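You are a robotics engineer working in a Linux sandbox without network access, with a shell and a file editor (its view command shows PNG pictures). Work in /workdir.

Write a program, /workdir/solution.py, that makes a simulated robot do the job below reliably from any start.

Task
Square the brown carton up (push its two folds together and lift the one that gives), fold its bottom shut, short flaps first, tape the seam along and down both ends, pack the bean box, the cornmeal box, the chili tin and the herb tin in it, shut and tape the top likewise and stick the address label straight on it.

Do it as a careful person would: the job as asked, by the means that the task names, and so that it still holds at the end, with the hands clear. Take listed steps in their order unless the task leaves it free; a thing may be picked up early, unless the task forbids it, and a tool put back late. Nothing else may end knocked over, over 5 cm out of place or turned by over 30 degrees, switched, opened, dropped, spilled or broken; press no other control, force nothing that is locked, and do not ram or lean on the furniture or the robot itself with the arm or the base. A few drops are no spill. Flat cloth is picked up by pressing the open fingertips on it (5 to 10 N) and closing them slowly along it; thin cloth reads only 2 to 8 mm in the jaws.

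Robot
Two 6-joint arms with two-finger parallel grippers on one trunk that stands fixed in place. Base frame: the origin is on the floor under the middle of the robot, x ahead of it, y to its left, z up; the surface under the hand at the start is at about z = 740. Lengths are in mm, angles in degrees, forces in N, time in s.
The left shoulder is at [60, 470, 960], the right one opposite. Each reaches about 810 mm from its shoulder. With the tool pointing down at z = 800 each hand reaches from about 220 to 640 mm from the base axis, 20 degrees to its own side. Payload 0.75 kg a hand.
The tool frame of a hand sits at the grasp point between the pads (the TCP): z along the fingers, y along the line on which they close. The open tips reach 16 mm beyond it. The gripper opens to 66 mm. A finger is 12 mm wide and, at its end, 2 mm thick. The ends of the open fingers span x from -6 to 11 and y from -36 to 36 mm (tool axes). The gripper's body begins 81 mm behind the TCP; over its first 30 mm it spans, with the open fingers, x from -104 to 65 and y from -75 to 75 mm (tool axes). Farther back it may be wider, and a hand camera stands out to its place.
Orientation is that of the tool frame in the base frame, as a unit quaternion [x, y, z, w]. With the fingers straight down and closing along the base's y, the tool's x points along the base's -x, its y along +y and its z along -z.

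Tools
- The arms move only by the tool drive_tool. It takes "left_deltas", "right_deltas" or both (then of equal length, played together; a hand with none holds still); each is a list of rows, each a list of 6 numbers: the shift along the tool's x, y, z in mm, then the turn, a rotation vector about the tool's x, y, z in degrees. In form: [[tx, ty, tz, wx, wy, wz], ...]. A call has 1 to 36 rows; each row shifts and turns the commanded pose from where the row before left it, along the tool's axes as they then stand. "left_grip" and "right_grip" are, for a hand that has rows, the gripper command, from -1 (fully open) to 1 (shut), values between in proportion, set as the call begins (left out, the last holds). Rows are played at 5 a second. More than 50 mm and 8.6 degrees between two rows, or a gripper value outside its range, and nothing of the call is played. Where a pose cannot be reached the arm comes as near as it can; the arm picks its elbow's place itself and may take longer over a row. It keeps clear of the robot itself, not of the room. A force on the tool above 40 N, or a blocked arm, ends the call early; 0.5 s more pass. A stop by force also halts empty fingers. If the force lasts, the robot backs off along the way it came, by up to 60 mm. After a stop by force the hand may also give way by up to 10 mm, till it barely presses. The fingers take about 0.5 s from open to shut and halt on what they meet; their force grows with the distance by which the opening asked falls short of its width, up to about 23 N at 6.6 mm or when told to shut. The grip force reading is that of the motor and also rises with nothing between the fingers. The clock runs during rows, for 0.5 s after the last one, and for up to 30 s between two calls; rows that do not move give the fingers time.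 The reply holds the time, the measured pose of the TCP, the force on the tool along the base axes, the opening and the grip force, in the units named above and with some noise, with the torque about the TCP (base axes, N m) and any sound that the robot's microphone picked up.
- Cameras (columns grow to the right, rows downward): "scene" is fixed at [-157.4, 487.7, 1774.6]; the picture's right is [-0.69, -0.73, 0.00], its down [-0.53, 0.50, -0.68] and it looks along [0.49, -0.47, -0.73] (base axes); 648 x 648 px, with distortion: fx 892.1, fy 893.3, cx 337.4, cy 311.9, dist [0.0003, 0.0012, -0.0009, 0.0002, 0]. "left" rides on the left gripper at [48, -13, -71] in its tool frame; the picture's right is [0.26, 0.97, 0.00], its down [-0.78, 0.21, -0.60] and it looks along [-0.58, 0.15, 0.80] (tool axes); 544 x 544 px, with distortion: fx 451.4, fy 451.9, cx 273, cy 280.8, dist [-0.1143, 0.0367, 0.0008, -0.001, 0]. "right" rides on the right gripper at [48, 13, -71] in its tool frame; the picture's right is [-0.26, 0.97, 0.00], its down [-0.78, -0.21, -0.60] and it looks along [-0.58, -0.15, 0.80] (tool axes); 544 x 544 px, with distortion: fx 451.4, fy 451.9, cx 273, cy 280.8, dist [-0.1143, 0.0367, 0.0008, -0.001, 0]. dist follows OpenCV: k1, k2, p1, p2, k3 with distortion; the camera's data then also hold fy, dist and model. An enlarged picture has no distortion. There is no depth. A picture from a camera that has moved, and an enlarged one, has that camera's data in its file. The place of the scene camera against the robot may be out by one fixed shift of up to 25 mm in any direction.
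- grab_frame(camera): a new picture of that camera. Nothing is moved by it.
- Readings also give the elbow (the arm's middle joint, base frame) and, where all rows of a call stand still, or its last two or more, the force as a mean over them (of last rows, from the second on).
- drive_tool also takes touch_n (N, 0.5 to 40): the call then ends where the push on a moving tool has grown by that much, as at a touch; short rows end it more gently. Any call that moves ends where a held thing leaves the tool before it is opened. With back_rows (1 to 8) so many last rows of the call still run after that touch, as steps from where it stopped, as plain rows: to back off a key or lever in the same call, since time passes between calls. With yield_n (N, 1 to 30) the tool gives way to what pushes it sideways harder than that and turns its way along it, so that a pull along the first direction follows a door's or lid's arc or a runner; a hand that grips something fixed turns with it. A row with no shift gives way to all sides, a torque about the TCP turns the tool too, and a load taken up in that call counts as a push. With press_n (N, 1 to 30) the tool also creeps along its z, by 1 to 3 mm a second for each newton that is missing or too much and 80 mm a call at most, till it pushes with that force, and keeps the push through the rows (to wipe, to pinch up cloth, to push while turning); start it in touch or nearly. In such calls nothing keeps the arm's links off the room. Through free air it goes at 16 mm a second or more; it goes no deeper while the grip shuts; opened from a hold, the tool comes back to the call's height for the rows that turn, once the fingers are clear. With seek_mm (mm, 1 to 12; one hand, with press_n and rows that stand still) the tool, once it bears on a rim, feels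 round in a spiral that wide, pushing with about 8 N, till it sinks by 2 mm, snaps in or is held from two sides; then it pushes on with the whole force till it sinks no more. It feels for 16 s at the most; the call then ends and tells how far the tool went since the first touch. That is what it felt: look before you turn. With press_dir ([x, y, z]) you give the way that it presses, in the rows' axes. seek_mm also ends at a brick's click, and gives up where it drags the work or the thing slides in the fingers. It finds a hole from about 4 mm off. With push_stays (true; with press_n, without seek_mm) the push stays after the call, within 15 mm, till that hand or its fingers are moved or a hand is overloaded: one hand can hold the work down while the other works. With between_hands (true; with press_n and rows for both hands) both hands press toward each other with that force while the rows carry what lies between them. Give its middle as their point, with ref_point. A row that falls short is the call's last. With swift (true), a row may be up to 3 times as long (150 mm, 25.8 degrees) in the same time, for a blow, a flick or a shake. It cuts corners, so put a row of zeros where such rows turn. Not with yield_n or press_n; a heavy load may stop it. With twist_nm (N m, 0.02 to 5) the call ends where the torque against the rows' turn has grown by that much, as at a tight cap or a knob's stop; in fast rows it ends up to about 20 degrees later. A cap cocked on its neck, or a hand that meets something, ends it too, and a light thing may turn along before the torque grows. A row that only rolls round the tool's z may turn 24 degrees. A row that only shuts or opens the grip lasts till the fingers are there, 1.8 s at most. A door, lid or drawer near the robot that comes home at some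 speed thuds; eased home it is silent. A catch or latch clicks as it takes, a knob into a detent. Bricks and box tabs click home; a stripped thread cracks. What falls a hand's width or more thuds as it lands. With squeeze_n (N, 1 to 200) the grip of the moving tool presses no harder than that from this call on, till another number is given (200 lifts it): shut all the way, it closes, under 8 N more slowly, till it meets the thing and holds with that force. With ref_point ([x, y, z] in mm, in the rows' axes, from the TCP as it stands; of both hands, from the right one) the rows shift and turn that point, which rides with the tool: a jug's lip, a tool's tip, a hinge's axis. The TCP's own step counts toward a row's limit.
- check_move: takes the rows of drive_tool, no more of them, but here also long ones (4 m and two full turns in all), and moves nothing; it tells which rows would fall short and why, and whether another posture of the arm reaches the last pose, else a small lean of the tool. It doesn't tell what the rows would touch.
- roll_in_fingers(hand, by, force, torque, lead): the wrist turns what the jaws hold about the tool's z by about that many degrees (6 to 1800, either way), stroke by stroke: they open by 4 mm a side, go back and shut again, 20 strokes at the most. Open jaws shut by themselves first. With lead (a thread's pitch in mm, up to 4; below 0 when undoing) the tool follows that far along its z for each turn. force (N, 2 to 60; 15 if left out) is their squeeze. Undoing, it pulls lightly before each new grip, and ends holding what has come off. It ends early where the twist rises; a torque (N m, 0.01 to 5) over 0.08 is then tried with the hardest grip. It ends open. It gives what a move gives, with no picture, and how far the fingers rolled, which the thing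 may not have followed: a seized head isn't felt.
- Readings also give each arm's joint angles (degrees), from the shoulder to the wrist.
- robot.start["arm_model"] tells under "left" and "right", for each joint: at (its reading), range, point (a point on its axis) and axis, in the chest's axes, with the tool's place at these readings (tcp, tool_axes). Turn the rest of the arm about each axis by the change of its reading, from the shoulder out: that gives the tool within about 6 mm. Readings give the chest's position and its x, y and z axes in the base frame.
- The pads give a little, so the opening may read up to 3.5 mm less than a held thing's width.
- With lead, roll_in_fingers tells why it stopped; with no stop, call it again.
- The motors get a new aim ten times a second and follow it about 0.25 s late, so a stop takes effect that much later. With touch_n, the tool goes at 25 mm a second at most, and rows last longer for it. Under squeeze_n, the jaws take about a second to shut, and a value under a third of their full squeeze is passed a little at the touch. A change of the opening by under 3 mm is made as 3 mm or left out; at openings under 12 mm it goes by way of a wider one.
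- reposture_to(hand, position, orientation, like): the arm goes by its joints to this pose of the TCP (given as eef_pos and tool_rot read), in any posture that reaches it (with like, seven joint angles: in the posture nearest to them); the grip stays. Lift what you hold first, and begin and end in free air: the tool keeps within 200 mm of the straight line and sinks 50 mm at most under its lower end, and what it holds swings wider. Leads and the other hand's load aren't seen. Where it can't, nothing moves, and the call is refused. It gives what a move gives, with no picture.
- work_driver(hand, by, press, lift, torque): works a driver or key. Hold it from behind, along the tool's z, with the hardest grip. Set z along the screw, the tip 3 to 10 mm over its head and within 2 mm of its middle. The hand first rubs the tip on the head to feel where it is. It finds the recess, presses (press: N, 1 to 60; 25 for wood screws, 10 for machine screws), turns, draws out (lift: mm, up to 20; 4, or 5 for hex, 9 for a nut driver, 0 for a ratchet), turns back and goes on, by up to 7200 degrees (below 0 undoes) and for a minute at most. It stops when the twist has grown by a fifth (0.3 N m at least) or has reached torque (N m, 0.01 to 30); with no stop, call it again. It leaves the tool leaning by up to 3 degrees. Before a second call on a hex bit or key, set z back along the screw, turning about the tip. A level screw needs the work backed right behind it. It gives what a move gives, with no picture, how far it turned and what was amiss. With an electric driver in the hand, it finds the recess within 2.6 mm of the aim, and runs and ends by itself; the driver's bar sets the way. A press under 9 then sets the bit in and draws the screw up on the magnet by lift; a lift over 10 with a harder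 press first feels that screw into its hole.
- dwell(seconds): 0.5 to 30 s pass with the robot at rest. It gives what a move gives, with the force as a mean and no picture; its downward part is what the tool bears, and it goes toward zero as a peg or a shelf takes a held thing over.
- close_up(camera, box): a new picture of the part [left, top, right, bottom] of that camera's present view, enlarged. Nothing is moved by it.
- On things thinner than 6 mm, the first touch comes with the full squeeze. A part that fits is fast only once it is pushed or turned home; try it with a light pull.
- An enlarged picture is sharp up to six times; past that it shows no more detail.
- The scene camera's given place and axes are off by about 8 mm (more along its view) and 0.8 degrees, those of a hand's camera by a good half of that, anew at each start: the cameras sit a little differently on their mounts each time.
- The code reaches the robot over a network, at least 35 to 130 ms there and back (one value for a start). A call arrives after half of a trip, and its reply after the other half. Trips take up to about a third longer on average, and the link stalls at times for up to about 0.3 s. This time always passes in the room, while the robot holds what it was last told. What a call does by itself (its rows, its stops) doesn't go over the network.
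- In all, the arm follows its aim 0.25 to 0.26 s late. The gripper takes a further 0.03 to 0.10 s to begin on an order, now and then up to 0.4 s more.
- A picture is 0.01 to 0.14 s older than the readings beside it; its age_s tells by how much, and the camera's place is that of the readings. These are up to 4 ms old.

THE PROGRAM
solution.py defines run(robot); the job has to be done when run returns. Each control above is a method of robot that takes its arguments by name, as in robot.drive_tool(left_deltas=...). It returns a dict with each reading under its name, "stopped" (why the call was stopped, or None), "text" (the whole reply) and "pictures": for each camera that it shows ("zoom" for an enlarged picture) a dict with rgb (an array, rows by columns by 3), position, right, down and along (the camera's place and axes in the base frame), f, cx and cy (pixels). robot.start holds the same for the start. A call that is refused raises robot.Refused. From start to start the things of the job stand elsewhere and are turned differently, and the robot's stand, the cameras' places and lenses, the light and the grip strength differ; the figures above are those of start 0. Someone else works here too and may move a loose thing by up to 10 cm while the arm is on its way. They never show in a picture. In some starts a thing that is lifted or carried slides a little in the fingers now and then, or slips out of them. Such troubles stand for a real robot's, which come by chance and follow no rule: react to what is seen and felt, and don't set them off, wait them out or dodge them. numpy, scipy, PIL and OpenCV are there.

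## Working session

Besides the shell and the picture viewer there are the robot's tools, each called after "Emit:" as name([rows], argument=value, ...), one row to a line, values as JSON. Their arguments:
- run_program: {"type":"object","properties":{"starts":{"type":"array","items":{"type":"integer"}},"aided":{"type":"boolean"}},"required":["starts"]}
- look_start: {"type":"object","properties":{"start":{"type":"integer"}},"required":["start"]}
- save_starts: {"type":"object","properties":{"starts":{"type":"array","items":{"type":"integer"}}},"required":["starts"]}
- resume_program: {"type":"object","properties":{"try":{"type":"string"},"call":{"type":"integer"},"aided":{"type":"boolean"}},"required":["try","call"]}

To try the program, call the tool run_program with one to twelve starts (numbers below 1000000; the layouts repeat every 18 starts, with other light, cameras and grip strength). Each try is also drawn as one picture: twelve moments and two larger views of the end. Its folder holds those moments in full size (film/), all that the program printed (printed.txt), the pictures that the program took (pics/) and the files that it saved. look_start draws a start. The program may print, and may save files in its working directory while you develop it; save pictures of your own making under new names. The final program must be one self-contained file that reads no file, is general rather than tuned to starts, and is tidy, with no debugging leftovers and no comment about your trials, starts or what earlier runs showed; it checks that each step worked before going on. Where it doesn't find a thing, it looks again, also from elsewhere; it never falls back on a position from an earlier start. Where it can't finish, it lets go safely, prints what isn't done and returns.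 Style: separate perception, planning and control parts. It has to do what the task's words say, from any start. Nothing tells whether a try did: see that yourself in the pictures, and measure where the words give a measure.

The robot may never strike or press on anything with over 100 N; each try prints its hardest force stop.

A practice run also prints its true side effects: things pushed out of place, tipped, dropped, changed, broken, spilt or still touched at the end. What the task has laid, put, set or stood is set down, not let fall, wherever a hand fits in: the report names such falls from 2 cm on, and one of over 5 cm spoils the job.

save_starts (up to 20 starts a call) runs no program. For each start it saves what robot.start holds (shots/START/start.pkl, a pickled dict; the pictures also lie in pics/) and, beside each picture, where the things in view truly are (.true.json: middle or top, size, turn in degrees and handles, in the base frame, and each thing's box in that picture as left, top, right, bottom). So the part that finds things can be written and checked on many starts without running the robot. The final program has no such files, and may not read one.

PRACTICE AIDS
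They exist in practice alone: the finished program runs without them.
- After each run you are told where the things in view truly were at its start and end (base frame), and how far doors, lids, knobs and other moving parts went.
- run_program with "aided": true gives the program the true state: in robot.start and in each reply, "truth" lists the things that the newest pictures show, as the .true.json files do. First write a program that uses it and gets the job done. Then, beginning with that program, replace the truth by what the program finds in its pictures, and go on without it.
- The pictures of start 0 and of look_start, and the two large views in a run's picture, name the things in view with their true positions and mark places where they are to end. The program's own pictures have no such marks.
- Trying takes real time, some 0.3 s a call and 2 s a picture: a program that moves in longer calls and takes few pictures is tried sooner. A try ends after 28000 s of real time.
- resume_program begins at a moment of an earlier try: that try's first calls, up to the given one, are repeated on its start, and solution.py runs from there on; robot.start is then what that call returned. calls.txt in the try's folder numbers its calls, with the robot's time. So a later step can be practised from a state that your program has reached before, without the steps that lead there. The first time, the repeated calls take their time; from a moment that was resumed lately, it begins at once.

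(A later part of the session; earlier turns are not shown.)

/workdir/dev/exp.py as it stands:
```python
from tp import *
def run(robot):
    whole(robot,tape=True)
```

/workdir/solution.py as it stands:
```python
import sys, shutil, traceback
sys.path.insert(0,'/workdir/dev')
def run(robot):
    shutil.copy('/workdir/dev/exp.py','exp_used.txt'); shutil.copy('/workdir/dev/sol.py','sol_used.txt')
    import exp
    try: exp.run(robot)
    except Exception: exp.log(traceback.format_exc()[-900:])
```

```bash
cd /workdir && cat parts/55_moves.py && cat dev/stage.py dev/tp.py
```

```text
# ======================================================================================================================
# Planning: tool poses for each kind of move
# ======================================================================================================================

def tip_at(point, R, offset=(0, 0, 0)):
    """The tool pose that puts the shut fingers' tip, or a point at an offset from it, on a point."""
    return Pose(point - R @ (FINGERTIP + offset), R)


def pressing(pose, force):
    return Push(pose, np.asarray(force, float), pose @ FINGERTIP)


def gazes(hand, target, azimuth, tilt, distance):
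    """Tool poses that show a target to the hand's camera from about one direction, each with its cost."""
    for swing, nod, farther, roll in itertools.product((0, -25, 25), (0, -12, 12, 24), (0, -60, 60), range(0, 360, 30)):
        along = lean(rot(Z, azimuth + swing) @ X, tilt + nod)
        camera = Pose(target - along * (distance + farther), axes(along, x=rot(Z, roll) @ X) @ rot(X, -8))
        yield abs(swing) + 2 * abs(nod) + abs(farther) / 2, camera @ camera_mount(hand).inv()


def goods_grasp(turn, slant, depth, along=0):
    """The hand across a box or tin, in that thing's frame, slanted along it."""
    return tip_at(vec(along, 0, GOODS_HEIGHT - depth), rot(Z, turn) @ rot(Y, slant) @ axes(-Z, y=Y))


def hover(grasp):
    """Short of a grasp, where the hand's camera shows the thing between the fingers."""
    return grasp @ Pose((30, 0, -90))


def flat_drag(spot, along, turn):
    """The shut right hand upright on the flat carton, at a place between its folds."""
    return tip_at(spot @ vec(0, along, 2 * CARD), spot.R @ axes(lean(Y, 6), x=rot(Z, turn) @ X))


def fold_stop(spot, corner):
    """The shut left hand with its tip on the table against the left fold; it leans out as the wall rises."""
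    R = spot.R @ axes(lean(-Y, np.interp(corner, (40, 85), (27, 42))), x=-X)
    return tip_at(spot @ vec(0, HALF_LENGTH + 2, 1), R)


def right_fold(spot, corner):
    return spot @ vec(0, -HALF_LENGTH - 2 * HALF_WIDTH * cosd(corner), CARD + 2 * HALF_WIDTH * sind(corner))


def fold_hook(spot, corner):
    """The open right hand with its outer finger behind the right fold."""
    hang = np.interp(corner, (12, 45), (0, 6))
    return tip_at(right_fold(spot, corner) - Z * hang, spot.R @ axes(lean(Y, 15), x=-X), (0, -FULL_OPENING / 2, 0))


def top_drag(spot, corner):
    """The open right hand with its inner fingertip on the lying tube's upper wall."""
    R = spot.R @ axes(lean(Y, np.interp(corner, (88, 108), (4, -4))), x=-X)
    return tip_at(right_fold(spot, corner) + spot.R @ vec(0, 63, CARD), R, (0, FULL_OPENING / 2 + 1, 0))


def flap_pinch(tube):
    """The right hand on the lying tube's right short flap, in the carton's frame."""
    R = axes(-Z * sind(38) + Y * cosd(38), y=X)
    return tip_at(tube.pose.inv() @ (tube.hinge(NEAR) @ vec(0, 0, FLAP - 18)), R)


def turning_up(tube, goal):
    """Frames that take the carton from lying to standing. Its far edge stays on the table while its weight would skew it."""
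    middle, frames = Pose(-Z * WALL / 2), []
    first, last = (tube.pose @ middle).p, (goal.pose @ middle).p
    for share in np.linspace(0, 1, 13)[1:]:
        R = rot(Z, share * wrap(goal.pose.yaw - tube.pose.yaw)) @ tube.pose.R @ rot(X, 90 * share)
        frame = Pose(first + share * (last - first), R) @ middle.inv()
        lowest = np.vstack(Carton(frame, tube.corner).solids())[:, 2].min()
        frames.append(frame.moved(Z * (TABLE + np.interp(share, (0.65, 0.85), (-1, 15)) - lowest)))
    return frames


def finger_back(point, toward, angle, overhang, roll):
    """The shut hand, leaning toward a level direction, with its lower finger's back on a point short of the tip."""
    R = axes(lean(toward, angle), x=roll * np.cross(toward, Z))
    under = -unit(toward) * cosd(angle) - Z * sind(angle)
    return tip_at(point - under * (FINGER_SLOPE * overhang + 2), R, (0, 0, -overhang))


def flap_pull(carton, side, angle, sense, roll, depth, slant=46):
    """The hand that draws a flap toward itself, inward (sense 1) or outward (-1): over its edge, then on its face."""
    hinge = carton.hinge(side)
    flap = hinge @ Pose(R=rot(Y, -sense * angle))
    toward = rot(Z, np.interp(angle, (50, 90), (-15, 0)) * (side == NEAR)) @ (sense * hinge.x)
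    if angle <= 62:
        return finger_back(flap @ vec(2 * sense, 0, FLAP) - Z * depth, toward, slant, 25, roll)
    return finger_back(flap @ vec(sense, 0, FLAP - 25) - Z * depth, toward,
                       np.interp(angle, (62, 90, 120), (slant, 30, 5)), 0, roll)


def flap_push(carton, side, angle, depth):
    """The hand that pushes a long flap shut from outside."""
    along, roll = (-40, 1) if side == LEFT else (25, -1)
    edge = carton.hinge(side) @ Pose(R=rot(Y, -angle)) @ vec(2, 0, FLAP) + carton.pose.x * along
    return finger_back(edge - Z * depth, -carton.hinge(side).x, np.interp(angle, (0, 30, 60, 85), (86, 78, 72, 66)),
                       np.interp(angle, (0, 50, 85), (25, 22, 12)), roll)


def flap_keep(carton, angle, force):
    """The shut left hand with its tip on the left flap's face, where the other flap cannot trap it."""
    point = carton.hinge(LEFT) @ Pose(R=rot(Y, -angle)) @ vec(2, 0, FLAP - 24) - carton.pose.x * 40
    return pressing(finger_back(point, -carton.hinge(LEFT).x, 56, 0, 1), -force * Z)


def seam_hold(carton, height):
    """The shut right hand with its tip across the seam, so that it keeps both long flaps down."""
    return finger_back(carton.pose @ vec(25, 14, CARD / 2 + height), carton.pose.y, 54, 0, -1)


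def short_flap_hold(carton, height):
    """The open right hand with one fingertip on each short flap."""
    R = carton.pose.R @ rot(Z, 10) @ axes(lean(X, 22), x=Y)
    return tip_at(carton.pose @ vec(46, -27, height), R, (0, np.sign(R[2, 1]) * (FULL_OPENING / 2 + 1), 0))


def straddle(carton, along, height):
    """The open left hand with one fingertip on each long flap."""
    toward = carton.pose.R @ rot(Z, -30 if along < 0 else -60) @ X
    return tip_at(carton.pose @ vec(along, 0, CARD / 2 + height), axes(lean(toward, 45), x=-toward), (5.5, 0, 0))


# The tool in the gun's frame: as it takes the handle, and amid the few degrees that the held gun can swing through.
GUN_GRASP = Pose((-184, 32.6, -9), axes(lean(X, 30), x=-X))
GUN_HELD = Pose((-185, 33.5, -12), axes(lean(X, 32.5), x=-X))
GUN_WEIGHT, GUN_CENTRE, ROLLER = 4.4, vec(-120, 45, 0), 12.0
# For each face that is taped: how steeply the handle stands, and how far the gun has swung sideways by then.
GUN_STANCES = {FAR: (92, 3), TOP: (76, -4), NEAR: (20, -9)}


def gun_at(carton, face, along, height, force=(0, 0)):
    """The hand that holds the roller on the seam's line, for a face of the carton.

    force is the roller's push along the seam and upward. The gun rocks in the fingers under it, so the hand turns on by as
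    much. It also leans a little to the side from which the pressed roller rights itself, and stays above the platform.
    """
    pitch, swung = GUN_STANCES[face]
    if face == NEAR:
        pitch += max(0, 815 - carton.pose.p[2] - height) / 5
    R = rot(Z, (carton.corner - 90) * (face != TOP)) @ axes(-Y, x=X * cosd(pitch) - Z * sind(pitch)) @ rot(Y, 2)
    gun = carton.pose @ Pose((along, -swung, height), R)
    hand, push = gun @ GUN_HELD, carton.pose.R @ vec(force[0], 0, force[1])
    torque = (np.cross(gun.p - hand.p, push) + np.cross(gun @ GUN_CENTRE - hand.p, GUN_WEIGHT * Z)) @ hand.z / 1000
    return Push(hand.turned(hand.z, np.sign(torque) * np.interp(abs(torque), (0, 0.55, 1.3), (0, 3.5, 17))), push, gun.p)


def wall_clamp(spot, hand, gap, roll):
    """The shut hand with its tip low on a long wall of the carton that stands on a spot; roll turns it about itself."""
    out = SIDE[hand] * Y
    R = spot.R @ axes(-out * cosd(12) - Z * sind(12), x=X * sind(roll) - Z * cosd(roll))
    return tip_at(spot @ (out * (HALF_WIDTH + CARD + gap) + Z * (FLAP + 13)), R)


# For each of the goods: how far along the carton it goes, and on which side.
PACKING = {"bean box": (-47, 1), "cornmeal box": (-47, -1), "chili tin": (50, 1), "herb tin": (50, -1)}


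def packing_grasps(name):
    """The shallow grasps with which the gripper fits into the carton."""
    return [goods_grasp(turn, slant, 15) for slant in (10, -25) for turn in range(0, 360, GOODS[name].period or 30)]


def packing_pose(carton, name, grasp):
    """The hand as it sets a box or tin into the carton: on its inner edge, the wrist leaning toward the carton's middle."""
    along, side = PACKING[name]
    edge = Pose((along, side * 13, 2 - WALL), rot(X, side * 16))
    return carton.pose @ edge @ level(0, side * GOODS_WIDTH / 2, 0, -heading(along * grasp.z)) @ grasp


def label_pinch(frame, along, height):
    """The left hand on the label's free end, closing across its faces; frame lies amid the label."""
    return tip_at(frame @ vec(along, 0, height), frame.R @ rot(Y, 36) @ rot(Z, -15) @ axes(X, y=Z))


def dab(frame, along, height):
    """The shut right hand with its tip on the label, amid which frame lies."""
    return tip_at(frame @ vec(along, 0, height), frame.R @ axes(lean(vec(-0.3, 1, 0), 25), x=-Y))
"""runs stages of the Job with checkpoints; resumes by matching robot.start"""
from h import *
import glob,re
_fit=sol.fit_outline
def _logged(*a,**k):
    r=_fit(*a,**k); log('   fit',r[0],'+-',r[1],round(r[2],2)); return r
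sol.fit_outline=_logged
def checkpoint(P,J,name):
    H=J.hands; r,rep=H.robot,H.reply; H.robot=None; H.reply={a:b for a,b in rep.items() if a not in('pictures','text')}
    with open(f'ck_{P.calls:04d}_{name}.pkl','wb') as f: pickle.dump((H.reply['time'],H.reply['left_joint angles']+H.reply['right_joint angles']),f); pickle.dump((P.calls,name,J.__dict__,P.truth),f)
    H.robot,H.reply=r,rep; log(f'== CK {P.calls} before {name} t={rep["time"]}')
def begin(robot):
    s=os.getcwd().split('_start')[-1]; st=robot.start
    P=Proxy(robot); J=Job(P); name=None
    if st['time']>0:
        best=None
        for f in sorted(glob.glob(f'/workdir/runs/*_start{s}/ck_*.pkl')):
            with open(f,'rb') as fh: t,q=pickle.load(fh)
            e=abs(t-st['time'])+np.abs(vec(*q)-(st['left_joint angles']+st['right_joint angles'])).sum()
            if best is None or e<=best[0]: best=e,f
        with open(best[1],'rb') as fh: pickle.load(fh); P.calls,name,d,P.truth=pickle.load(fh)
        J.__dict__.update(d); J.hands.robot=P; J.hands.reply=st; log('resumed',best)
    P.hands=J.hands; P.scene=None
    f=f'/workdir/runs/scene_{s}.pkl'
    if 'scene' in (st.get('pictures') or {}) and st['time']==0: pickle.dump({a:b for a,b in st['pictures']['scene'].items()},open(f,'wb'))
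    if os.path.exists(f): P.scene=dv.View(pickle.load(open(f,'rb')))
    return P,J,name
def report(P,J):
    K=J.scene.carton; f=J.scene.spots.get('flat carton')
    P.peek((K.pose.p-Z*40) if K else f.p-Y*60 if f else vec(400,-100,740),330); P.carton()
    if K: log('   est',K.pose.p,'yaw',round(K.pose.yaw,1),'corner',round(K.corner,1),K.upper)
    elif f: log('   est',f.p,round(f.yaw-90,1))
def stages(robot,names,until=None,loud=(),tape=None,init=None):
    P,J,first=begin(robot)
    if tape is not None:
        import tp; tp.watch(P,J,tape)
    if init: init(P,J)
    names=names[names.index(first) if first else 0:]
    for n in names:
        if n!=first and n!='survey': P.quiet=True; J.hands.call('dwell',seconds=0.5); checkpoint(P,J,n)
        if n==until: break
        P.quiet=n not in loud
        try: getattr(J,n)() if isinstance(n,str) else n(P,J)
        except Trouble as e: log('TROUBLE',n,e,[f'{f.name}:{f.lineno}' for f in traceback.extract_tb(e.__traceback__)[1:]]); report(P,J); break
        report(P,J)
    else: P.quiet=True; J.hands.call('dwell',seconds=0.5); checkpoint(P,J,'end')
    return P,J

def whole(robot,until=None,loud=(),tape=False,init=None,start=None):
    """all STEPS, checkpoints named by number"""
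    P,J,first=begin(robot); t0=time.time()
    if tape is not None:
        import tp; tp.watch(P,J,tape)
    if init: init(P,J)
    k0=int(first[:2]) if first else 0
    if start is not None: k0=start
    for k,(what,n) in list(enumerate(STEPS))[k0:]:
        if k!=k0: P.quiet=True; J.hands.call('dwell',seconds=0.5); checkpoint(P,J,f'{k:02d}{n}')
        if k==until: break
        P.quiet=n not in loud; P.step=k
        try: J.attempt(getattr(J,n)) if hasattr(J,'attempt') else getattr(J,n)()
        except Trouble as e:
            log('TROUBLE',n,e,[f'{f.name}:{f.lineno}' for f in traceback.extract_tb(e.__traceback__)[1:]]); report(P,J)
            if hasattr(J,'give_up'): J.give_up()
            break
        report(P,J)
    else: log('ALL DONE',J.hands.reply['time'])
    log('real time',round(time.time()-t0),'cpu',round(time.process_time()))
    return P,J
from stage import *
def held(slant,x=-184,z=-7): return Pose((x,32.6,z),axes(lean(X,slant),x=-X))
def gun_true(P,K):
    t=P.truth['red tape gun']; c=vec(*t['centre']); d=vec(*t['handles'][0])-c
    return c,d
def gun_fit(P,J):
    from scipy.optimize import least_squares
    H=J.hands; t=P.truth['red tape gun']; T=H.pose('right'); c=T.inv()@vec(*t['centre']); h=T.inv()@vec(*t['handles'][0])
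    def G(v): return Pose(v[2:],rot(Z,v[1])@held(v[0]).R.T)
    def res(v): g=G(v); return np.r_[g@vec(-141.5,50.5,0)-c,g@vec(-234.6,32.6,0)-h]
    v=least_squares(res,np.r_[35,0,GUN_HELD.inv().p]).x
    return v,T@G(v),G(v).inv().p
def glog(P,J,tag=''):
    H=J.hands; t=P.truth['red tape gun']; T=H.pose('right'); v,G,tcp=gun_fit(P,J); K=J.scene.carton
    c=vec(*P.truth['brown carton inside']['top']); g=level(c[0],c[1],K.pose.p[2],wrap(P.truth['brown carton']['yaw']-K.pose.yaw,180)+K.pose.yaw).inv()@G
    log(f'  {tag} slant {v[0]:.0f} rock {v[1]:.0f} tcp',tcp.round().astype(int),'roller',g.p.round().astype(int),'tilt %.0f yaw %.0f'%(np.degrees(g.z[2]),np.degrees(g.z[0])),'e',(T.p-H.arms['right'].aim.p).round().astype(int),'Mz %.2f'%(vec(*H.reply['right_moment'])@T.z),'F',H.force('right').round().astype(int),H.opening('right'),*H.sounds.split(),c[:2].astype(int)); H.sounds=''
def wound(K,place,Hd,wind,force):
    G=gun_at(K,*place); T=G@Hd
    return Push(T.turned(G.z,wind),K.pose.R@vec(*force),G.p)

def watch(P,J,every=False):
    """logs each roll with the places of its rips"""
    H=J.hands
    def see(t,x=0):
        if 'red tape gun' in P.truth: K=J.scene.carton; P.peek(K.pose.p+Z*40+X*x*.7,260); glog(P,J,t)
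    _roll=Job.roll
    def roll(s,carton,face,places,force,*a):
        k=0 if face==TOP else 1; out=['R' if H.heard('rip') else '']
        try:
            for n,(p,(r,ah)) in enumerate(zip(places,_roll(s,carton,face,places,force,*a))):
                out.append(f"{p[k]:.0f}{'R' if H.heard('rip') else ''}"+(f"({ah:.0f})" if n%4==0 else '')); H.sounds=H.sounds.replace('rip','')
                if n in(1,8,25) or (every and face==TOP and n%2): see(f'at {p[k]:.0f}',p[0])
                yield r,ah
        finally: log('  roll','FLNRT'[face],*out)
    Job.roll=roll
    _tc=sol.tape_contrast; got=[]
    def tc(v,s): c=_tc(v,s); got.append(c); return c
    sol.tape_contrast=tc
    _st=Job.sight_tape
    def st(s):
        got.clear(); b=_st(s); log('  contrasts',' '.join(f'{100*c:.0f}' for c in got),'| bare',{'FLNRT'[f]:len(v) for f,v in b.items()}); return b
    Job.sight_tape=st
    _sl=sol.slide
    def slide(v,m,a,span,*r):
        o=_sl(v,m,a,span,*r)
        if span<10 and getattr(P,'step',0)>0: log('   find',m[0][0],o[0].p,round(o[0].yaw,1),'score',round(o[1],2))
        return o
    sol.slide=slide
    _rc=Job.recover
    def attempt(s,step):
        for retry in range(s.RETRIES+1):
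            try:
                if retry: s.recover()
                return step()
            except Trouble as e:
                log('  RETRY',P.calls,e,[f'{f.name}:{f.lineno}' for f in traceback.extract_tb(e.__traceback__)[1:]])
                if J.scene.carton is not None or J.lying is not None: report(P,J)
                if retry==s.RETRIES: raise
    Job.attempt=attempt
    _ro=Space.route
    def route(s,goal):
        try: return _ro(s,goal)
        except Trouble: pickle.dump((s,goal),open(f'route_{P.calls}.pkl','wb')); raise
    Space.route=route
    _rr=Worker.reach_round
    def rr(s,h,p):
        o=_rr(s,h,p)
        if o is not p: log('  reach_round shifted',(o.p-p.p)@p.y)
        return o
    Worker.reach_round=rr
    return see
```

```bash
cd /workdir && cat parts/65_skills.py && cat parts/30_things.py
```

```text
# ======================================================================================================================
# Skills: perception, planning and control joined
# ======================================================================================================================

PARKED = vec(-10, -20, 120, 0, 60, 0)
OVERVIEWS = {"left": [(27, 8, 84, -20, 104, -48), (33, 16, 75, 14, 110, 20), (28, 42, 31, 26, 106, 81),
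                      (46, 40, 36, 25, 109, 69), (42, 41, 37, 25, 86, 86)],
             "right": [(-37, 15, 73, 2, 113, -23), (-6, 16, 75, -3, 114, -22), (18, 21, 68, 8, 115, 5),
                       (56, 35, 45, -24, 110, -85)]}
# Postures that differ in every joint while the camera stays on the table.
CALIBRATION_POSTURES = {
    "left": [(-6, 32, 86, 66, 98, 57), (45, 45, 30, 27, 69, 43), (21, 38, 63, 47, 76, 130), (31, -26, 157, 131, 28, 24),
             (28, 40, 31, 4, 116, -94), (93, 36, 74, -66, 94, -107), (74, 50, 55, -91, 48, -119),
             (91, -2, 123, -70, 53, -147), (78, 62, 38, -75, 84, -18), (54, 24, 105, 165, 15, -103)],
    "right": [(27, 47, 65, 67, 76, 55), (39, 46, 30, 28, 103, 19), (75, 54, 48, -52, 101, 59), (76, 7, 148, -91, 80, 23),
              (66, 58, 43, -76, 107, -62), (74, 15, 128, -100, 54, -158), (87, 48, 47, -57, 79, -160),
              (-30, 10, 127, 66, 63, -116), (-17, 19, 125, 79, 72, -83), (17, -25, 136, 86, 20, 47)]}
# Where each kind of thing is sought: the middle of a square and half its side.
SEARCH = {**dict.fromkeys(GOODS, (level(450, 100, TABLE), 330)), "label": (level(500, 120, TABLE), 220),
          "tape gun": (level(540, -580, TABLE), 240), "flat carton": (level(400, -160, TABLE), 250)}


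class Worker:
    """Moves about the scene, looks at it and carries small things."""

    def __init__(self, robot):
        self.hands, self.scene = Hands(robot), Scene()
        self.arms = self.hands.arms
        self.casts = dict.fromkeys(HANDS, np.zeros(2))

    def space(self, hand, without=(), opening=None):
        return Space(self.arms[hand], self.scene.blocks(without), self.arms[OTHER[hand]], opening)

    def spaces(self, without=(), more=()):
        """The room of each arm while the other one is out of its way."""
        return {hand: Space(self.arms[hand], [*self.scene.blocks(without), *more], opening=GRASP_OPENING) for hand in HANDS}

    def travel(self, hand, goal, opening=None, without=()):
        """Goes round all that is in the way to a tool pose or a posture."""
        arm = self.arms[hand]
        q = arm.chain.solve(goal) if isinstance(goal, Pose) else goal
        if slack(q) < -1:
            raise Trouble(f"a pose is out of the {hand} arm's reach")
        if arm.adrift:
            self.hands.anchor(hand)
        way, arm.trim = self.space(hand, without, opening).route(q), np.zeros(6)
        self.hands.move({hand: way}, step=40, turn=7.5, opening=None if opening is None else {hand: opening})

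    def park(self, *hands):
        for hand in hands:
            if np.abs(self.arms[hand].q - PARKED).max() > 5:
                self.travel(hand, PARKED)

    def back_off(self, hand):
        """Draws a hand out of whatever it is at, the way that leaves it most room."""
        arm, pose = self.arms[hand], self.hands.pose(hand)
        space = self.space(hand, [arm.load.name] if arm.load else [])
        if space.clearances(self.hands.joints(hand))[0] < Space.MARGIN:
            ways = [[pose.ahead(-back * share).moved(Z * rise * share) for share in (0.3, 0.6, 1)]
                    for back, rise in ((70, 0), (50, 60), (0, 110))]
            postures = [[arm.chain.solve(step, np.sign(arm.q[4])) for step in way] for way in ways]
            rooms = [space.clearances(way).sum() if min(map(slack, way)) > -3 else -np.inf for way in postures]
            self.hands.move({hand: ways[np.argmax(rooms)]}, step=12)

    def snap(self, hand):
        picture = self.hands.robot.grab_frame(camera=hand)["pictures"][hand]
        view = View(picture, hand, self.hands.joints_read(hand), self.hands.opening(hand))
        view.cast = self.casts[hand]
        view.place(self.hands.pose(hand), self.arms[hand].mount)
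        other = self.arms[OTHER[hand]]
        centres, radii = other.chain.balls(self.hands.joints(other.hand), other.tool_balls())
        view.hide(centres[0], radii)
        return view

    def look(self, hand, target, azimuth, tilt, distance):
        """A view of a point from about one direction, in the handiest posture that has room."""
        arm, space, options = self.arms[hand], self.space(hand, opening=FULL_OPENING), []
        for cost, pose in gazes(hand, target, azimuth, tilt, distance):
            q = arm.chain.solve(pose)
            if slack(q) > 4:
                options.append((cost + norm((q - arm.q) * (1, 1, 1, 0.5, 0.5, 0.4)) / 4, q))
        for _, q in sorted(options, key=lambda option: option[0]):
            if space.clearances(q)[0] > Space.MARGIN:
                self.travel(hand, q, FULL_OPENING)
                return self.snap(hand)
        raise Trouble(f"the {hand} hand has no room to look from")

    def tour(self, postures):
        """Views from each hand's postures, one hand after the other."""
        views = []
        for hand in HANDS:
            self.park(OTHER[hand])
            for q in postures[hand]:
                self.travel(hand, vec(*q), FULL_OPENING)
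                views.append(self.snap(hand))
        return views

    def survey(self):
        """Calibrates arms and cameras on the marks of the scene, and finds all the things."""
        views = self.tour({hand: OVERVIEWS[hand] + CALIBRATION_POSTURES[hand] for hand in HANDS})
        self.park("right")
        errors, marks = calibrate(views)
        tops = marks[np.abs(marks[:, 2] - TABLE - GOODS_HEIGHT - 1) < 9, 2]
        rise = Z * (np.median(tops) - TABLE - GOODS_HEIGHT if len(tops) > 10 else 0)
        for hand, arm in self.arms.items():
            arm.q, arm.chain.shoulder = arm.q - arm.offsets + errors[hand][0], arm.nominal.shoulder - rise
            arm.offsets, arm.mount = errors[hand]
            own = [view for view in views if view.hand == hand]
            self.casts[hand] = np.median([np.median(view.chroma()[view.open > 0], 0) for view in own], 0)
            for view in own:
                view.cast = self.casts[hand]
                view.place(arm.chain.pose(view.joints + arm.offsets), arm.mount)
        for name, kind in KINDS.items():
            self.scene.spots[name] = find(views, kind, *SEARCH[name]) or self.seek(name)
        self.scene.fixed, self.scene.bare = [find_leaflet(marks - rise)], bare_places(views, self.scene.spots["flat carton"])

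    def seek(self, name):
        """Looks the table over for a thing."""
        for postures in (OVERVIEWS, CALIBRATION_POSTURES):
            spot = find(self.tour(postures), KINDS[name], *SEARCH[name])
            if spot is not None:
                return spot
        raise Trouble(f"the {name} is not to be seen")

    def relocate(self, hand, name):
        """Finds a thing again that is not where it was last seen."""
        last = self.scene.spots[name]
        view = self.look(hand, last.p, -45 * SIDE[hand], 12, 400)
        self.scene.spots[name] = find([view], KINDS[name], last, 170) or self.seek(name)

    def verify(self, view, name):
        """Corrects a thing's spot from a near view; raises Trouble where it has been moved."""
        spot = find([view], KINDS[name], self.scene.spots[name], 15, 12)
        if spot is None:
            self.relocate(view.hand, name)
            raise Trouble(f"the {name} was not where it had been")
        self.scene.spots[name] = spot
        return spot

    def reach_round(self, hand, pose):
        """Takes the open fingers round a thing; where one lands on it, tries again a little to that side. Gives the pose."""
        hands = self.hands
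        for _ in range(4):
            hands.move({hand: pose}, step=12)
            lever = -hands.moment(hand) @ pose.x
            if abs(lever) < 0.2 or (pose.p - hands.pose(hand).p) @ pose.z < 4:
                return pose
            hands.move({hand: pose.ahead(-35)})
            pose = pose.moved(4.5 * np.sign(lever) * pose.y)
            hands.move({hand: pose.ahead(-35)})
        raise Trouble("the fingers do not get round it")

    def pick(self, hand, name, grasp, skew=BASE):
        """Lifts a box or tin off the table; grasp is the tool's pose in its frame once it is held."""
        arm, body = self.arms[hand], blocks_of(GOODS[name], grasp.inv())[0]
        self.travel(hand, hover(self.scene.spots[name] @ skew @ grasp), FULL_OPENING)
        pose = self.verify(self.snap(hand), name) @ skew @ grasp
        self.hands.move({hand: pose.ahead(-40)}, opening={hand: GRASP_OPENING if skew is BASE else FULL_OPENING})
        self.hands.settle(hand)
        pose = self.reach_round(hand, pose)
        self.hands.grip(hand, 0, squeeze_n=12)
        arm.load, arm.opening = Load(name, grasp, body.balls(), 1.2, body.pose.p), GOODS_WIDTH
        self.hands.move({hand: [pose.moved(Z * 15), pose.moved(Z * 70)]}, step=15)
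        self.check_hold(hand)

    def check_hold(self, hand):
        """Where a hand has lost its load, finds that again and raises Trouble."""
        arm = self.arms[hand]
        name, held = arm.load.name, self.hands.pose(hand) @ arm.load.grasp.inv()
        if not -8 < self.hands.opening(hand) - (GOODS_WIDTH if name in GOODS else HANDLE_WIDTH) < 6:
            arm.load, self.scene.spots[name] = None, level(*held.p[:2], TABLE, held.yaw)
            self.hands.grip(hand, FULL_OPENING)
            self.relocate(hand, name)
            raise Trouble(f"the {name} is not in the hand")

    def set_down(self, hand, place):
        name, pose = self.arms[hand].load.name, place @ self.arms[hand].load.grasp
        self.travel(hand, pose.moved(Z * 70), without=[name])
        self.check_hold(hand)
        self.hands.move({hand: pose.moved(Z * 12)}, step=20)
        self.hands.move({hand: pose}, step=5)
        self.arms[hand].load, self.scene.spots[name] = None, place
        self.hands.grip(hand, GRASP_OPENING)
        self.hands.move({hand: [pose.ahead(-40), hover(pose)]})

    def shift(self, name, places):
        """Takes a box or tin to one of the places; False if no hand can."""
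        plan = plan_shift(self.spaces([name]), name, self.scene.spots[name], places)
        if plan is None:
            return False
        hand, skew, grasp, place = plan
        self.park(OTHER[hand])
        self.pick(hand, name, grasp, skew)
        self.set_down(hand, place)
        return True

    def bring(self, name, space, grasps, room):
        """Takes a box or tin out of a room to where the arm of a space can get it, if need be by way of another place."""
        def places(arm_space, choice, blocks):
            return (place for place in free_places(self.scene, name, blocks) if best_grasp(arm_space, place, choice)[0] > 9)

        if self.shift(name, places(space, grasps, room)):
            return True
        left, plumb = self.spaces([name])["left"], goods_grasps(name, [0])
        flat = blocks_of(FLAT, self.scene.spots["flat carton"]) if "flat carton" in self.scene.spots else []
        return (best_grasp(left, self.scene.spots[name], plumb)[0] <= 6
                and self.shift(name, places(left, plumb, [Box(block.pose, -block.half - 25, block.half + 25) for block in flat]))
                and self.shift(name, places(space, grasps, room)))
# ======================================================================================================================
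# Models: the things
# ======================================================================================================================

TABLE = 740.0
BASE = Pose()
TABLE_BLOCK, PLATFORM = Box(BASE, (150, -1200, 0), (1200, 1200, TABLE)), Box(BASE, (-500, -700, 0), (185, 700, 830))
COLUMNS = [Box(Pose(Chain(hand).shoulder), (-55, -55, -130), (55, 55, 60)) for hand in HANDS]

FAR, LEFT, NEAR, RIGHT, TOP = range(5)
CARD, HALF_LENGTH, HALF_WIDTH, WALL, FLAP = 3.5, 110.0, 75.0, 101.0, 75.5
# Tape is heard to come off the gun once for each stretch of about this length. It goes so far down each end.
TAPE_STRETCH, END_TAPE = 18.3, 50.0


class Carton:
    """The carton as panels. Its frame sits amid the rim that is worked on, z out of that end and x along the seam.

    corner is the angle between the walls (90 when square); upper and lower are the flaps' angles at that end and at
    the other one, 0 in line with their walls and 90 shut.
    """

    def __init__(self, pose, corner=90.0, upper=(0, 0, 0, 0), lower=(0, 0, 0, 0)):
        self.pose, self.corner, self.upper, self.lower = pose, corner, vec(*upper), vec(*lower)

    @classmethod
    def lying(cls, spot, corner):
        """On a long wall, whose middle and long edge the level frame spot gives, its bottom flaps toward -x."""
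        middle = vec(-WALL / 2, -HALF_WIDTH * cosd(corner), CARD + HALF_WIDTH * sind(corner))
        return cls(spot @ Pose(middle, axes(-X, x=Y)), corner)

    @classmethod
    def standing(cls, spot, corner, upper, upright):
        """On its shut bottom, or else on its top flaps, over the level frame spot."""
        height = WALL + (CARD / 2 if upright else FLAP)
        return cls(spot @ Pose(Z * height), corner, upper, [90 * upright] * 4)

    def wall(self, side):
        """The frame amid a wall's upper hinge: y along it, x outward. Also the wall's half length and its inset."""
        across = vec(cosd(self.corner), sind(self.corner), 0)
        out, middle, half, inset = ((np.cross(across, Z), X * HALF_LENGTH, HALF_WIDTH, CARD) if side in (FAR, NEAR)
                                    else (Y, across * HALF_WIDTH, HALF_LENGTH, 0))
        sign = 1 if side in (FAR, LEFT) else -1
        return self.pose @ Pose(sign * (middle + out * CARD / 2) - Z * inset, axes(Z, x=sign * out)), half, inset

    def hinge(self, side):
        return self.wall(side)[0]

    def flap(self, side, angle=None):
        frame, half, inset = self.wall(side)
        turn = Pose(R=rot(Y, -(self.upper[side] if angle is None else angle)))
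        half -= 3 if inset else 1
        return Box(frame @ turn, (-CARD / 2, -half, 0), (CARD / 2, half, FLAP))

    def body(self):
        """The walls, and the lower flaps with them."""
        panels = []
        for side in range(4):
            frame, half, inset = self.wall(side)
            depth = WALL - 2 * inset
            panels.append(Box(frame, (-CARD / 2, -half, -depth), (CARD / 2, half, 0)))
            half -= 3 if inset else 1
            panels.append(Box(frame @ Pose(-Z * depth, rot(Y, self.lower[side])), (-CARD / 2, -half, -FLAP),
                              (CARD / 2, half, 0)))
        return panels

    def blocks(self, without=()):
        return self.body() + [self.flap(side) for side in range(4) if side not in without]

    def solids(self):
        return [block.corners() for block in self.blocks()]

    def stretches(self, face):
        """Frames amid each stretch of tape on a face, x out of the face and y across the tape."""
        if face == TOP:
            middles = np.arange(TAPE_STRETCH / 2 - HALF_LENGTH, HALF_LENGTH, TAPE_STRETCH)
            return [self.pose @ Pose((along, 0, CARD / 2), axes(X, x=Z)) for along in middles]
        return [self.hinge(face) @ Pose((CARD / 2, 0, CARD - END_TAPE * share)) for share in (1 / 6, 1 / 2, 5 / 6)]

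    def with_flaps(self, angles):
        """The same carton with the upper flaps of a dict at other angles."""
        return Carton(self.pose, self.corner, [angles.get(side, self.upper[side]) for side in range(4)], self.lower)


def rectangle(x, y, z, middle=(0, 0)):
    """Points round a level rectangle of these half sides."""
    along, across = np.arange(-x, x, 1.0), np.arange(-y, y, 1.0)
    sides = [(t, y) for t in along] + [(-t, -y) for t in along] + [(x, -t) for t in across] + [(-x, t) for t in across]
    return np.c_[np.add(sides, middle), np.full(len(sides), z)]


def circle(radius, z, middle=(0, 0), count=90):
    angles = np.linspace(0, 360, count, endpoint=False)
    return np.c_[middle[0] + radius * cosd(angles), middle[1] + radius * sind(angles), np.full(count, z)]


# A kind of loose thing, in a level frame on the table: blocks that hold it, the marks of its top (tint, weight,
# points), the turn after which it looks the same, the cell that it is sought with and the least score of a find.
Kind = namedtuple("Kind", "blocks marks period cell least")
GOODS_HEIGHT, GOODS_WIDTH, LABEL_HEIGHT, GUN_HEIGHT = 40.0, 50.0, 75.5, 29.0


def goods_kind(hue, length):
    """A box or, as long as it is wide, a tin: a white top in a coloured frame."""
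    def ring(inset):
        if length == GOODS_WIDTH:
            return circle(GOODS_WIDTH / 2 - inset, GOODS_HEIGHT)
        return rectangle(length / 2 - inset, GOODS_WIDTH / 2 - inset, GOODS_HEIGHT)

    marks = [(hue, 1, ring(1.5)), (hue, -0.8, ring(5.5)), ("bright", 0.6, ring(5.5)), ("bright", -0.6, ring(1.5))]
    block = (-length / 2, -GOODS_WIDTH / 2, 0), (length / 2, GOODS_WIDTH / 2, GOODS_HEIGHT)
    return Kind([block], marks, 0 if length == GOODS_WIDTH else 180, 2.5, 0.55)


GOODS = {"bean box": goods_kind("blue", 105), "cornmeal box": goods_kind("yellow", 105),
         "chili tin": goods_kind("red", 50), "herb tin": goods_kind("green", 50)}

# The label on its feeder: the frame lies under the label's middle, x from its free end toward the feeder.
LABEL = Kind([((-36, -61, 0), (87, 61, LABEL_HEIGHT)), ((-57, -38, LABEL_HEIGHT - 4), (0, 38, LABEL_HEIGHT))],
             [("bright", 1, rectangle(55, 36, LABEL_HEIGHT)), ("bright", -0.7, rectangle(59, 40, LABEL_HEIGHT)),
              ("bright", -0.6, rectangle(46, 49, LABEL_HEIGHT, (26, 0))[46 + 46:])], 360, 3.0, 0.2)

STUCK_LABEL = Kind([], [("bright", 1, rectangle(55, 36, 0)), ("bright", -1, rectangle(60, 41, 0))], 180, 3.0, 0.25)

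# The tape gun on its side: the frame lies under the roller, x from the handle toward the roller, y toward the roll.
HANDLE, HANDLE_WIDTH, ROLL = (-230, 32.6), 22.0, (-108.5, 58)
GUN = Kind([((-295, 21, 13), (-165, 44, 45)), ((-165, 3, 0), (-53, 113, 58)), ((-60, -12, 0), (12, 45, 58))],
           [("red", 1, rectangle(62, 8, 45, HANDLE)), ("red", -0.5, rectangle(68, 14, 45, HANDLE)),
            ("red", 1, circle(33, 56, ROLL)), ("red", -1, circle(41, 56, ROLL))], 360, 4.0, 0.6)

# The flat carton, in the frame of Carton.lying.
FLAT = Kind([((-126, -262, 0), (126, 112, 12))],
            [("brown", 1, rectangle(120, 180, 8, (0, -75))), ("brown", -1, rectangle(133, 192, 8, (0, -75)))], 180, 6.0, 0.4)


KINDS = {**GOODS, "label": LABEL, "tape gun": GUN, "flat carton": FLAT}

# Until the table has been seen, all of it counts as laden, and its far side as walled off.
UNSEEN = [Box(BASE, (150, -1200, 0), (1200, 1200, 835)), Box(Pose((570, 0, TABLE), rot(Y, 12)), (0, -900, 0), (300, 900, 340))]


def blocks_of(kind, spot):
    return [Box(spot, low, high) for low, high in kind.blocks]


class Scene:
    """What is known of the room: fixed blocks, the spot of each loose thing on the table, and the opened carton."""

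    def __init__(self):
        self.fixed, self.spots, self.carton, self.bare = UNSEEN, {}, None, None

    def blocks(self, without=()):
        """All that is in the way, but for the named things; "table" and "carton" may be named too."""
        blocks = [PLATFORM, *COLUMNS] + self.fixed + ([] if "table" in without else [TABLE_BLOCK])
        blocks += [block for name, spot in self.spots.items() if name not in without for block in blocks_of(KINDS[name], spot)]
        return blocks if self.carton is None or "carton" in without else blocks + self.carton.blocks()
```

```bash
cd /workdir && cp solution.py dev/stub.py && cat dev/h.py && ls runs | tail -15 && ls runs/101_start10 | head -80 && tail -40 runs/101_start10/log.txt | cut -c1-220
```

```text
"""dev harness: logging proxy, checkpoints, scene peeks"""
import pickle, os, sys, time, traceback
from sol import *
import sol, dv
np.set_printoptions(precision=1,suppress=True,linewidth=220)
log=dv.log
CAL11={'left':([-.44,-.64,.27,1.09,-.04,-.37],[3.6,.3,-9.4,-.29,.27,.17]),'right':([.62,-.01,-.62,-1.81,.6,-1.71],[-.4,.06,-1.04,-.41,-.11,-.24])}
class Proxy:
    dry=False; owed=''
    def __init__(s,robot,calls=0):
        s.r=robot; s.calls=calls; s.start=robot.start; s.Refused=robot.Refused; s.truth={}; s.hands=None; s.quiet=False; s.n=0; s.scene=None; s.tag=''; s.fresh={}; s.note(robot.start)
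        with open('replies.pkl','ab') as fh: pickle.dump((calls,{a:b for a,b in robot.start.items() if a not in('pictures','text')}),fh)
    def note(s,r):
        if r.get('pictures'): s.fresh={t['name']:t for t in r.get('truth') or []}; s.truth.update(s.fresh)
    def __getattr__(s,name):
        if name.startswith('__'): raise AttributeError(name)
        def f(**k):
            r=getattr(s.r,name)(**k); s.calls+=1; s.note(r); H=s.hands
            if name=='close_up': s.owed+=str(r.get('heard') or '')
            elif s.owed: r['heard']=s.owed+' '+str(r.get('heard') or ''); s.owed=''
            with open('replies.pkl','ab') as fh: pickle.dump((s.calls,{a:b for a,b in r.items() if a not in('pictures','text')}),fh)
            if name in('drive_tool',) and H and not s.quiet:
                H.reply=r
                for h in HANDS:
                    if h+'_deltas' in k:
                        m=H.pose(h); a=H.arms[h].aim
                        log(f"#{s.calls} {h[0]}",m.p.round().astype(int),'e',m.p-a.p,'F',H.force(h).round().astype(int),'op',r[h+'_opening'],'q',H.joints(h).astype(int),r.get('heard') or '')
            if r.get('stopped'): log('  STOP',s.calls,r['stopped'][:160])
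            for x in r:
                if 'out of reach' in x: log('  OOR',s.calls,str(r[x])[:160])
            for c,p in (r.get('pictures') or {}).items():
                s.n+=1; nm=f'v{s.n:03d}_{s.tag or k.get("camera")}'; s.tag=''
                cv2.imwrite(nm+'.jpg',p['rgb'][:,:,::-1],[1,92])
                if k.get('camera')!='scene' and H:
                    pickle.dump(dict(pic=p,truth=r.get('truth'),r={a:b for a,b in H.reply.items() if a not in('pictures','truth','text')},cam=k.get('camera'),cal={h:(a.offsets,a.mount,a.chain.shoulder) for h,a in H.arms.items()}),open(nm+'.pkl','wb'))
            return r
        return f
    def peek(s,c,rad=250,tag='s'):
        v=s.scene; u=v.project(c); w=min(324,rad*v.K[0,0]/np.linalg.norm(c-v.pose.p)); u=np.clip(u,w,648-w); s.tag=tag
        s.close_up(camera='scene',box=[int(b) for b in(u[0]-w,u[1]-w,u[0]+w,u[1]+w)])
    def carton(s):
        t=s.truth.get('brown carton',{})
        log('   carton',t.get('centre'),t.get('yaw'),t.get('tilt'),'in',s.truth.get('brown carton inside',{}).get('top'),' '.join(f"{''.join(w[0] for w in k[13:].replace('back','k').split()[:2])}={v['now']:.0f}" for k,v in sorted(s.truth.items()) if 'now' in v))
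    def show(s,*names):
        for k,t in s.fresh.items():
            if any(n in k for n in names): log('   ',k,t.get('centre'),t.get('yaw'),t.get('tilt'),t.get('foot_top_z'))
def rig(robot,resume=None):
    """bench for start 11 with its known calibration"""
    P=Proxy(robot,resume[1] if resume else 0); P.scene=dv.View(pickle.load(open('/workdir/shots/11/start.pkl','rb'))['pictures']['scene'])
    H=Hands(P); P.hands=H
    for h,a in H.arms.items():
        a.offsets=vec(*CAL11[h][0]); a.mount=nudge(vec(*CAL11[h][1])); a.chain.shoulder=a.chain.shoulder-Z*3; H.adopt(h); a.opening=H.opening(h)
    return P,H
O=Pose()
ROOM=[Box(O,(200,-900,600),(900,900,740)),Box(O,(-400,-700,0),(190,700,830)),Box(Pose((590,-220,740),rot(Y,25)),(0,-240,0),(100,240,330))]
def travel(H,h,T,blocks,**k):
    a=H.arms[h]; q=a.chain.solve(T) if isinstance(T,Pose) else T
    if slack(q)<0: raise Trouble(f'unreachable {h} {T.p} {q}')
    if a.adrift: H.anchor(h)
    H.move({h:Space(a,ROOM+blocks,H.arms[OTHER[h]]).route(q)},step=38,turn=7,**k)
101_start8
scene_0.pkl
scene_1.pkl
scene_10.pkl
scene_11.pkl
scene_12.pkl
scene_13.pkl
scene_2.pkl
scene_3.pkl
scene_4.pkl
scene_5.pkl
scene_6.pkl
scene_7.pkl
scene_8.pkl
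scene_9.pkl
calls.txt
ck_0066_01make_room.pkl
ck_0095_02place_flat.pkl
ck_0100_03square.pkl
ck_0118_04stand.pkl
ck_0132_05fold_shorts.pkl
ck_0152_06fold_longs.pkl
ck_0178_07tape.pkl
ck_0309_08flip.pkl
exp_used.txt
film
film.png
log.txt
pics
printed.txt
replies.pkl
sol_used.txt
solution.py
v001_left.jpg
v001_left.pkl
v002_left.jpg
v002_left.pkl
v003_left.jpg
v003_left.pkl
v004_left.jpg
v004_left.pkl
v005_left.jpg
v005_left.pkl
v006_left.jpg
v006_left.pkl
v007_left.jpg
v007_left.pkl
v008_left.jpg
v008_left.pkl
v009_left.jpg
v009_left.pkl
v010_left.jpg
v010_left.pkl
v011_left.jpg
v011_left.pkl
v012_left.jpg
v012_left.pkl
v013_left.jpg
v013_left.pkl
v014_left.jpg
v014_left.pkl
v015_left.jpg
v015_left.pkl
v016_right.jpg
v016_right.pkl
v017_right.jpg
v017_right.pkl
v018_right.jpg
v018_right.pkl
v019_right.jpg
v019_right.pkl
v020_right.jpg
v020_right.pkl
v021_right.jpg
v021_right.pkl
v022_right.jpg
v022_right.pkl
v023_right.jpg
v023_right.pkl
v024_right.jpg
v024_right.pkl
v025_right.jpg
v025_right.pkl
v026_right.jpg
v026_right.pkl
v027_right.jpg
v027_right.pkl
v028_right.jpg
v028_right.pkl
v029_right.jpg
v029_right.pkl
v030_s.jpg
v031_left.jpg
v031_left.pkl
v032_left.jpg
   fit [ 437.2 -158.2   -2.    88.3    6.9  -13.1   -6.6  -14.9] +- [0.5 0.5 0.4 0.5 1.6 0.8 0.8 0.7] 0.42
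  RETRY 349 the carton is not to be made out ['recover:1667', 'sight_carton:1830']
   carton [455.0, -85.0, 854.0] -93.0 93 in [495.0, -164.0, 850.0] kb=90 kt=-1 kw=92 fb=90 ft=1 lb=90 lt=0 lw=88 rb=90 rt=0 rw=88
   est [ 408.  -160.   842.8] yaw -2.0 corner 92.6 [0. 0. 0. 0.]
   fit [ 415.3 -156.4   -2.1  103.     9.6  -13.1   -1.2  -17.7] +- [1.3 0.9 0.5 0.8 1.4 1.1 1.3 1. ] 0.49
   fit [ 420.  -157.2   -1.5   99.5   16.   -13.6   -6.   -16.2] +- [1.1 0.7 0.4 0.8 3.3 0.9 2.5 0.9] 0.33
   fit [ 433.9 -158.2   -2.9   90.6    5.9  -13.2   -3.8  -15.2] +- [1.  0.6 0.4 0.8 1.4 0.8 1.  0.6] 0.39
   fit [ 436.5 -157.7   -3.2   88.9    6.6  -12.6   -5.9  -15.8] +- [0.6 0.6 0.4 0.6 1.4 0.7 0.9 0.6] 0.39
   fit [ 436.7 -158.    -2.5   88.2    6.2  -13.1   -6.   -15.5] +- [0.4 0.5 0.4 0.5 1.5 0.7 0.8 0.6] 0.42
  RETRY 362 the carton is not to be made out ['recover:1667', 'sight_carton:1830']
   carton [455.0, -85.0, 854.0] -93.0 93 in [495.0, -164.0, 850.0] kb=90 kt=-1 kw=92 fb=90 ft=1 lb=90 lt=0 lw=88 rb=90 rt=0 rw=88
   est [ 408.  -160.   842.8] yaw -2.0 corner 92.6 [0. 0. 0. 0.]
   fit [ 415.6 -157.    -1.8  102.7   10.3  -14.    -0.8  -17.1] +- [1.  0.8 0.5 0.7 1.3 1.  1.1 1. ] 0.47
   fit [ 420.2 -157.5   -1.5   99.2   12.5  -13.9   -6.2  -16.1] +- [1.8 0.7 0.5 1.3 2.5 0.9 2.3 0.9] 0.32
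   fit [ 429.6 -157.8   -3.1   93.7    5.1  -13.3   -0.5  -15.5] +- [0.7 0.6 0.4 0.6 1.6 0.8 0.9 0.7] 0.34
   fit [ 436.5 -157.4   -3.2   89.9    7.7  -12.4   -6.1  -16. ] +- [0.6 0.6 0.4 0.6 1.4 0.8 1.  0.6] 0.38
   fit [ 436.3 -157.7   -2.9   88.9    7.1  -12.8   -6.2  -15.7] +- [0.5 0.5 0.4 0.5 1.3 0.7 0.8 0.6] 0.42
  RETRY 375 the carton is not to be made out ['recover:1667', 'sight_carton:1830']
   carton [455.0, -85.0, 854.0] -93.0 93 in [495.0, -164.0, 850.0] kb=90 kt=-1 kw=92 fb=90 ft=1 lb=90 lt=0 lw=88 rb=90 rt=0 rw=88
   est [ 408.  -160.   842.8] yaw -2.0 corner 92.6 [0. 0. 0. 0.]
   fit [ 400.2 -157.4   -2.2   98.     1.1  -12.8    4.3  -15.5] +- [2.9 0.8 0.5 1.6 1.8 1.  2.2 0.9] 0.53
   fit [ 418.6 -156.7   -1.7  101.2   12.9  -12.7   -3.1  -17.6] +- [0.9 0.7 0.4 0.7 3.1 0.9 2.  0.9] 0.37
   fit [ 428.7 -157.6   -3.1   94.1    3.9  -12.5   -0.1  -16. ] +- [0.8 0.6 0.4 0.7 1.4 0.7 0.8 0.6] 0.39
   fit [ 436.8 -157.6   -3.1   89.2    7.   -11.9   -6.1  -16.3] +- [0.6 0.6 0.4 0.6 1.4 0.7 0.8 0.6] 0.4
   fit [ 436.9 -157.6   -2.9   89.     6.9  -12.    -6.2  -16.3] +- [0.5 0.5 0.4 0.5 1.4 0.7 0.8 0.6] 0.42
  RETRY 388 the carton is not to be made out ['recover:1667', 'sight_carton:1830']
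   carton [455.0, -85.0, 854.0] -93.0 93 in [495.0, -164.0, 850.0] kb=90 kt=-1 kw=92 fb=90 ft=1 lb=90 lt=0 lw=88 rb=90 rt=0 rw=88
   est [ 408.  -160.   842.8] yaw -2.0 corner 92.6 [0. 0. 0. 0.]
   fit [ 399.6 -157.2   -2.1   97.7    0.8  -12.9    5.   -15.4] +- [3.  0.7 0.4 1.7 1.9 0.9 2.2 0.9] 0.53
   fit [ 416.7 -156.1   -1.7  102.2   11.6  -13.    -2.5  -18. ] +- [1.  0.7 0.4 0.7 1.2 0.9 1.1 0.9] 0.36
   fit [ 429.3 -157.8   -3.    93.6    8.3  -12.9   -0.3  -15.5] +- [0.6 0.6 0.4 0.6 1.5 0.8 1.  0.7] 0.37
   fit [ 436.5 -157.5   -3.2   89.1   12.4  -12.2   -5.8  -16. ] +- [0.5 0.5 0.4 0.6 1.2 0.7 0.9 0.6] 0.42
   fit [ 436.8 -157.9   -2.7   88.6    6.3  -12.6   -6.   -15.7] +- [0.4 0.5 0.4 0.5 1.5 0.7 0.9 0.6] 0.42
  RETRY 401 the carton is not to be made out ['recover:1667', 'sight_carton:1830']
   carton [455.0, -85.0, 854.0] -93.0 93 in [495.0, -164.0, 850.0] kb=90 kt=-1 kw=92 fb=90 ft=1 lb=90 lt=0 lw=88 rb=90 rt=0 rw=88
   est [ 408.  -160.   842.8] yaw -2.0 corner 92.6 [0. 0. 0. 0.]
TROUBLE flip the carton is not to be made out ['attempt:53', 'recover:1667', 'sight_carton:1830']
   carton [455.0, -85.0, 854.0] -93.0 93 in [495.0, -164.0, 850.0] kb=90 kt=-1 kw=92 fb=90 ft=1 lb=90 lt=0 lw=88 rb=90 rt=0 rw=88
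   est [ 408.  -160.   842.8] yaw -2.0 corner 92.6 [0. 0. 0. 0.]
real time 859 cpu 55
```

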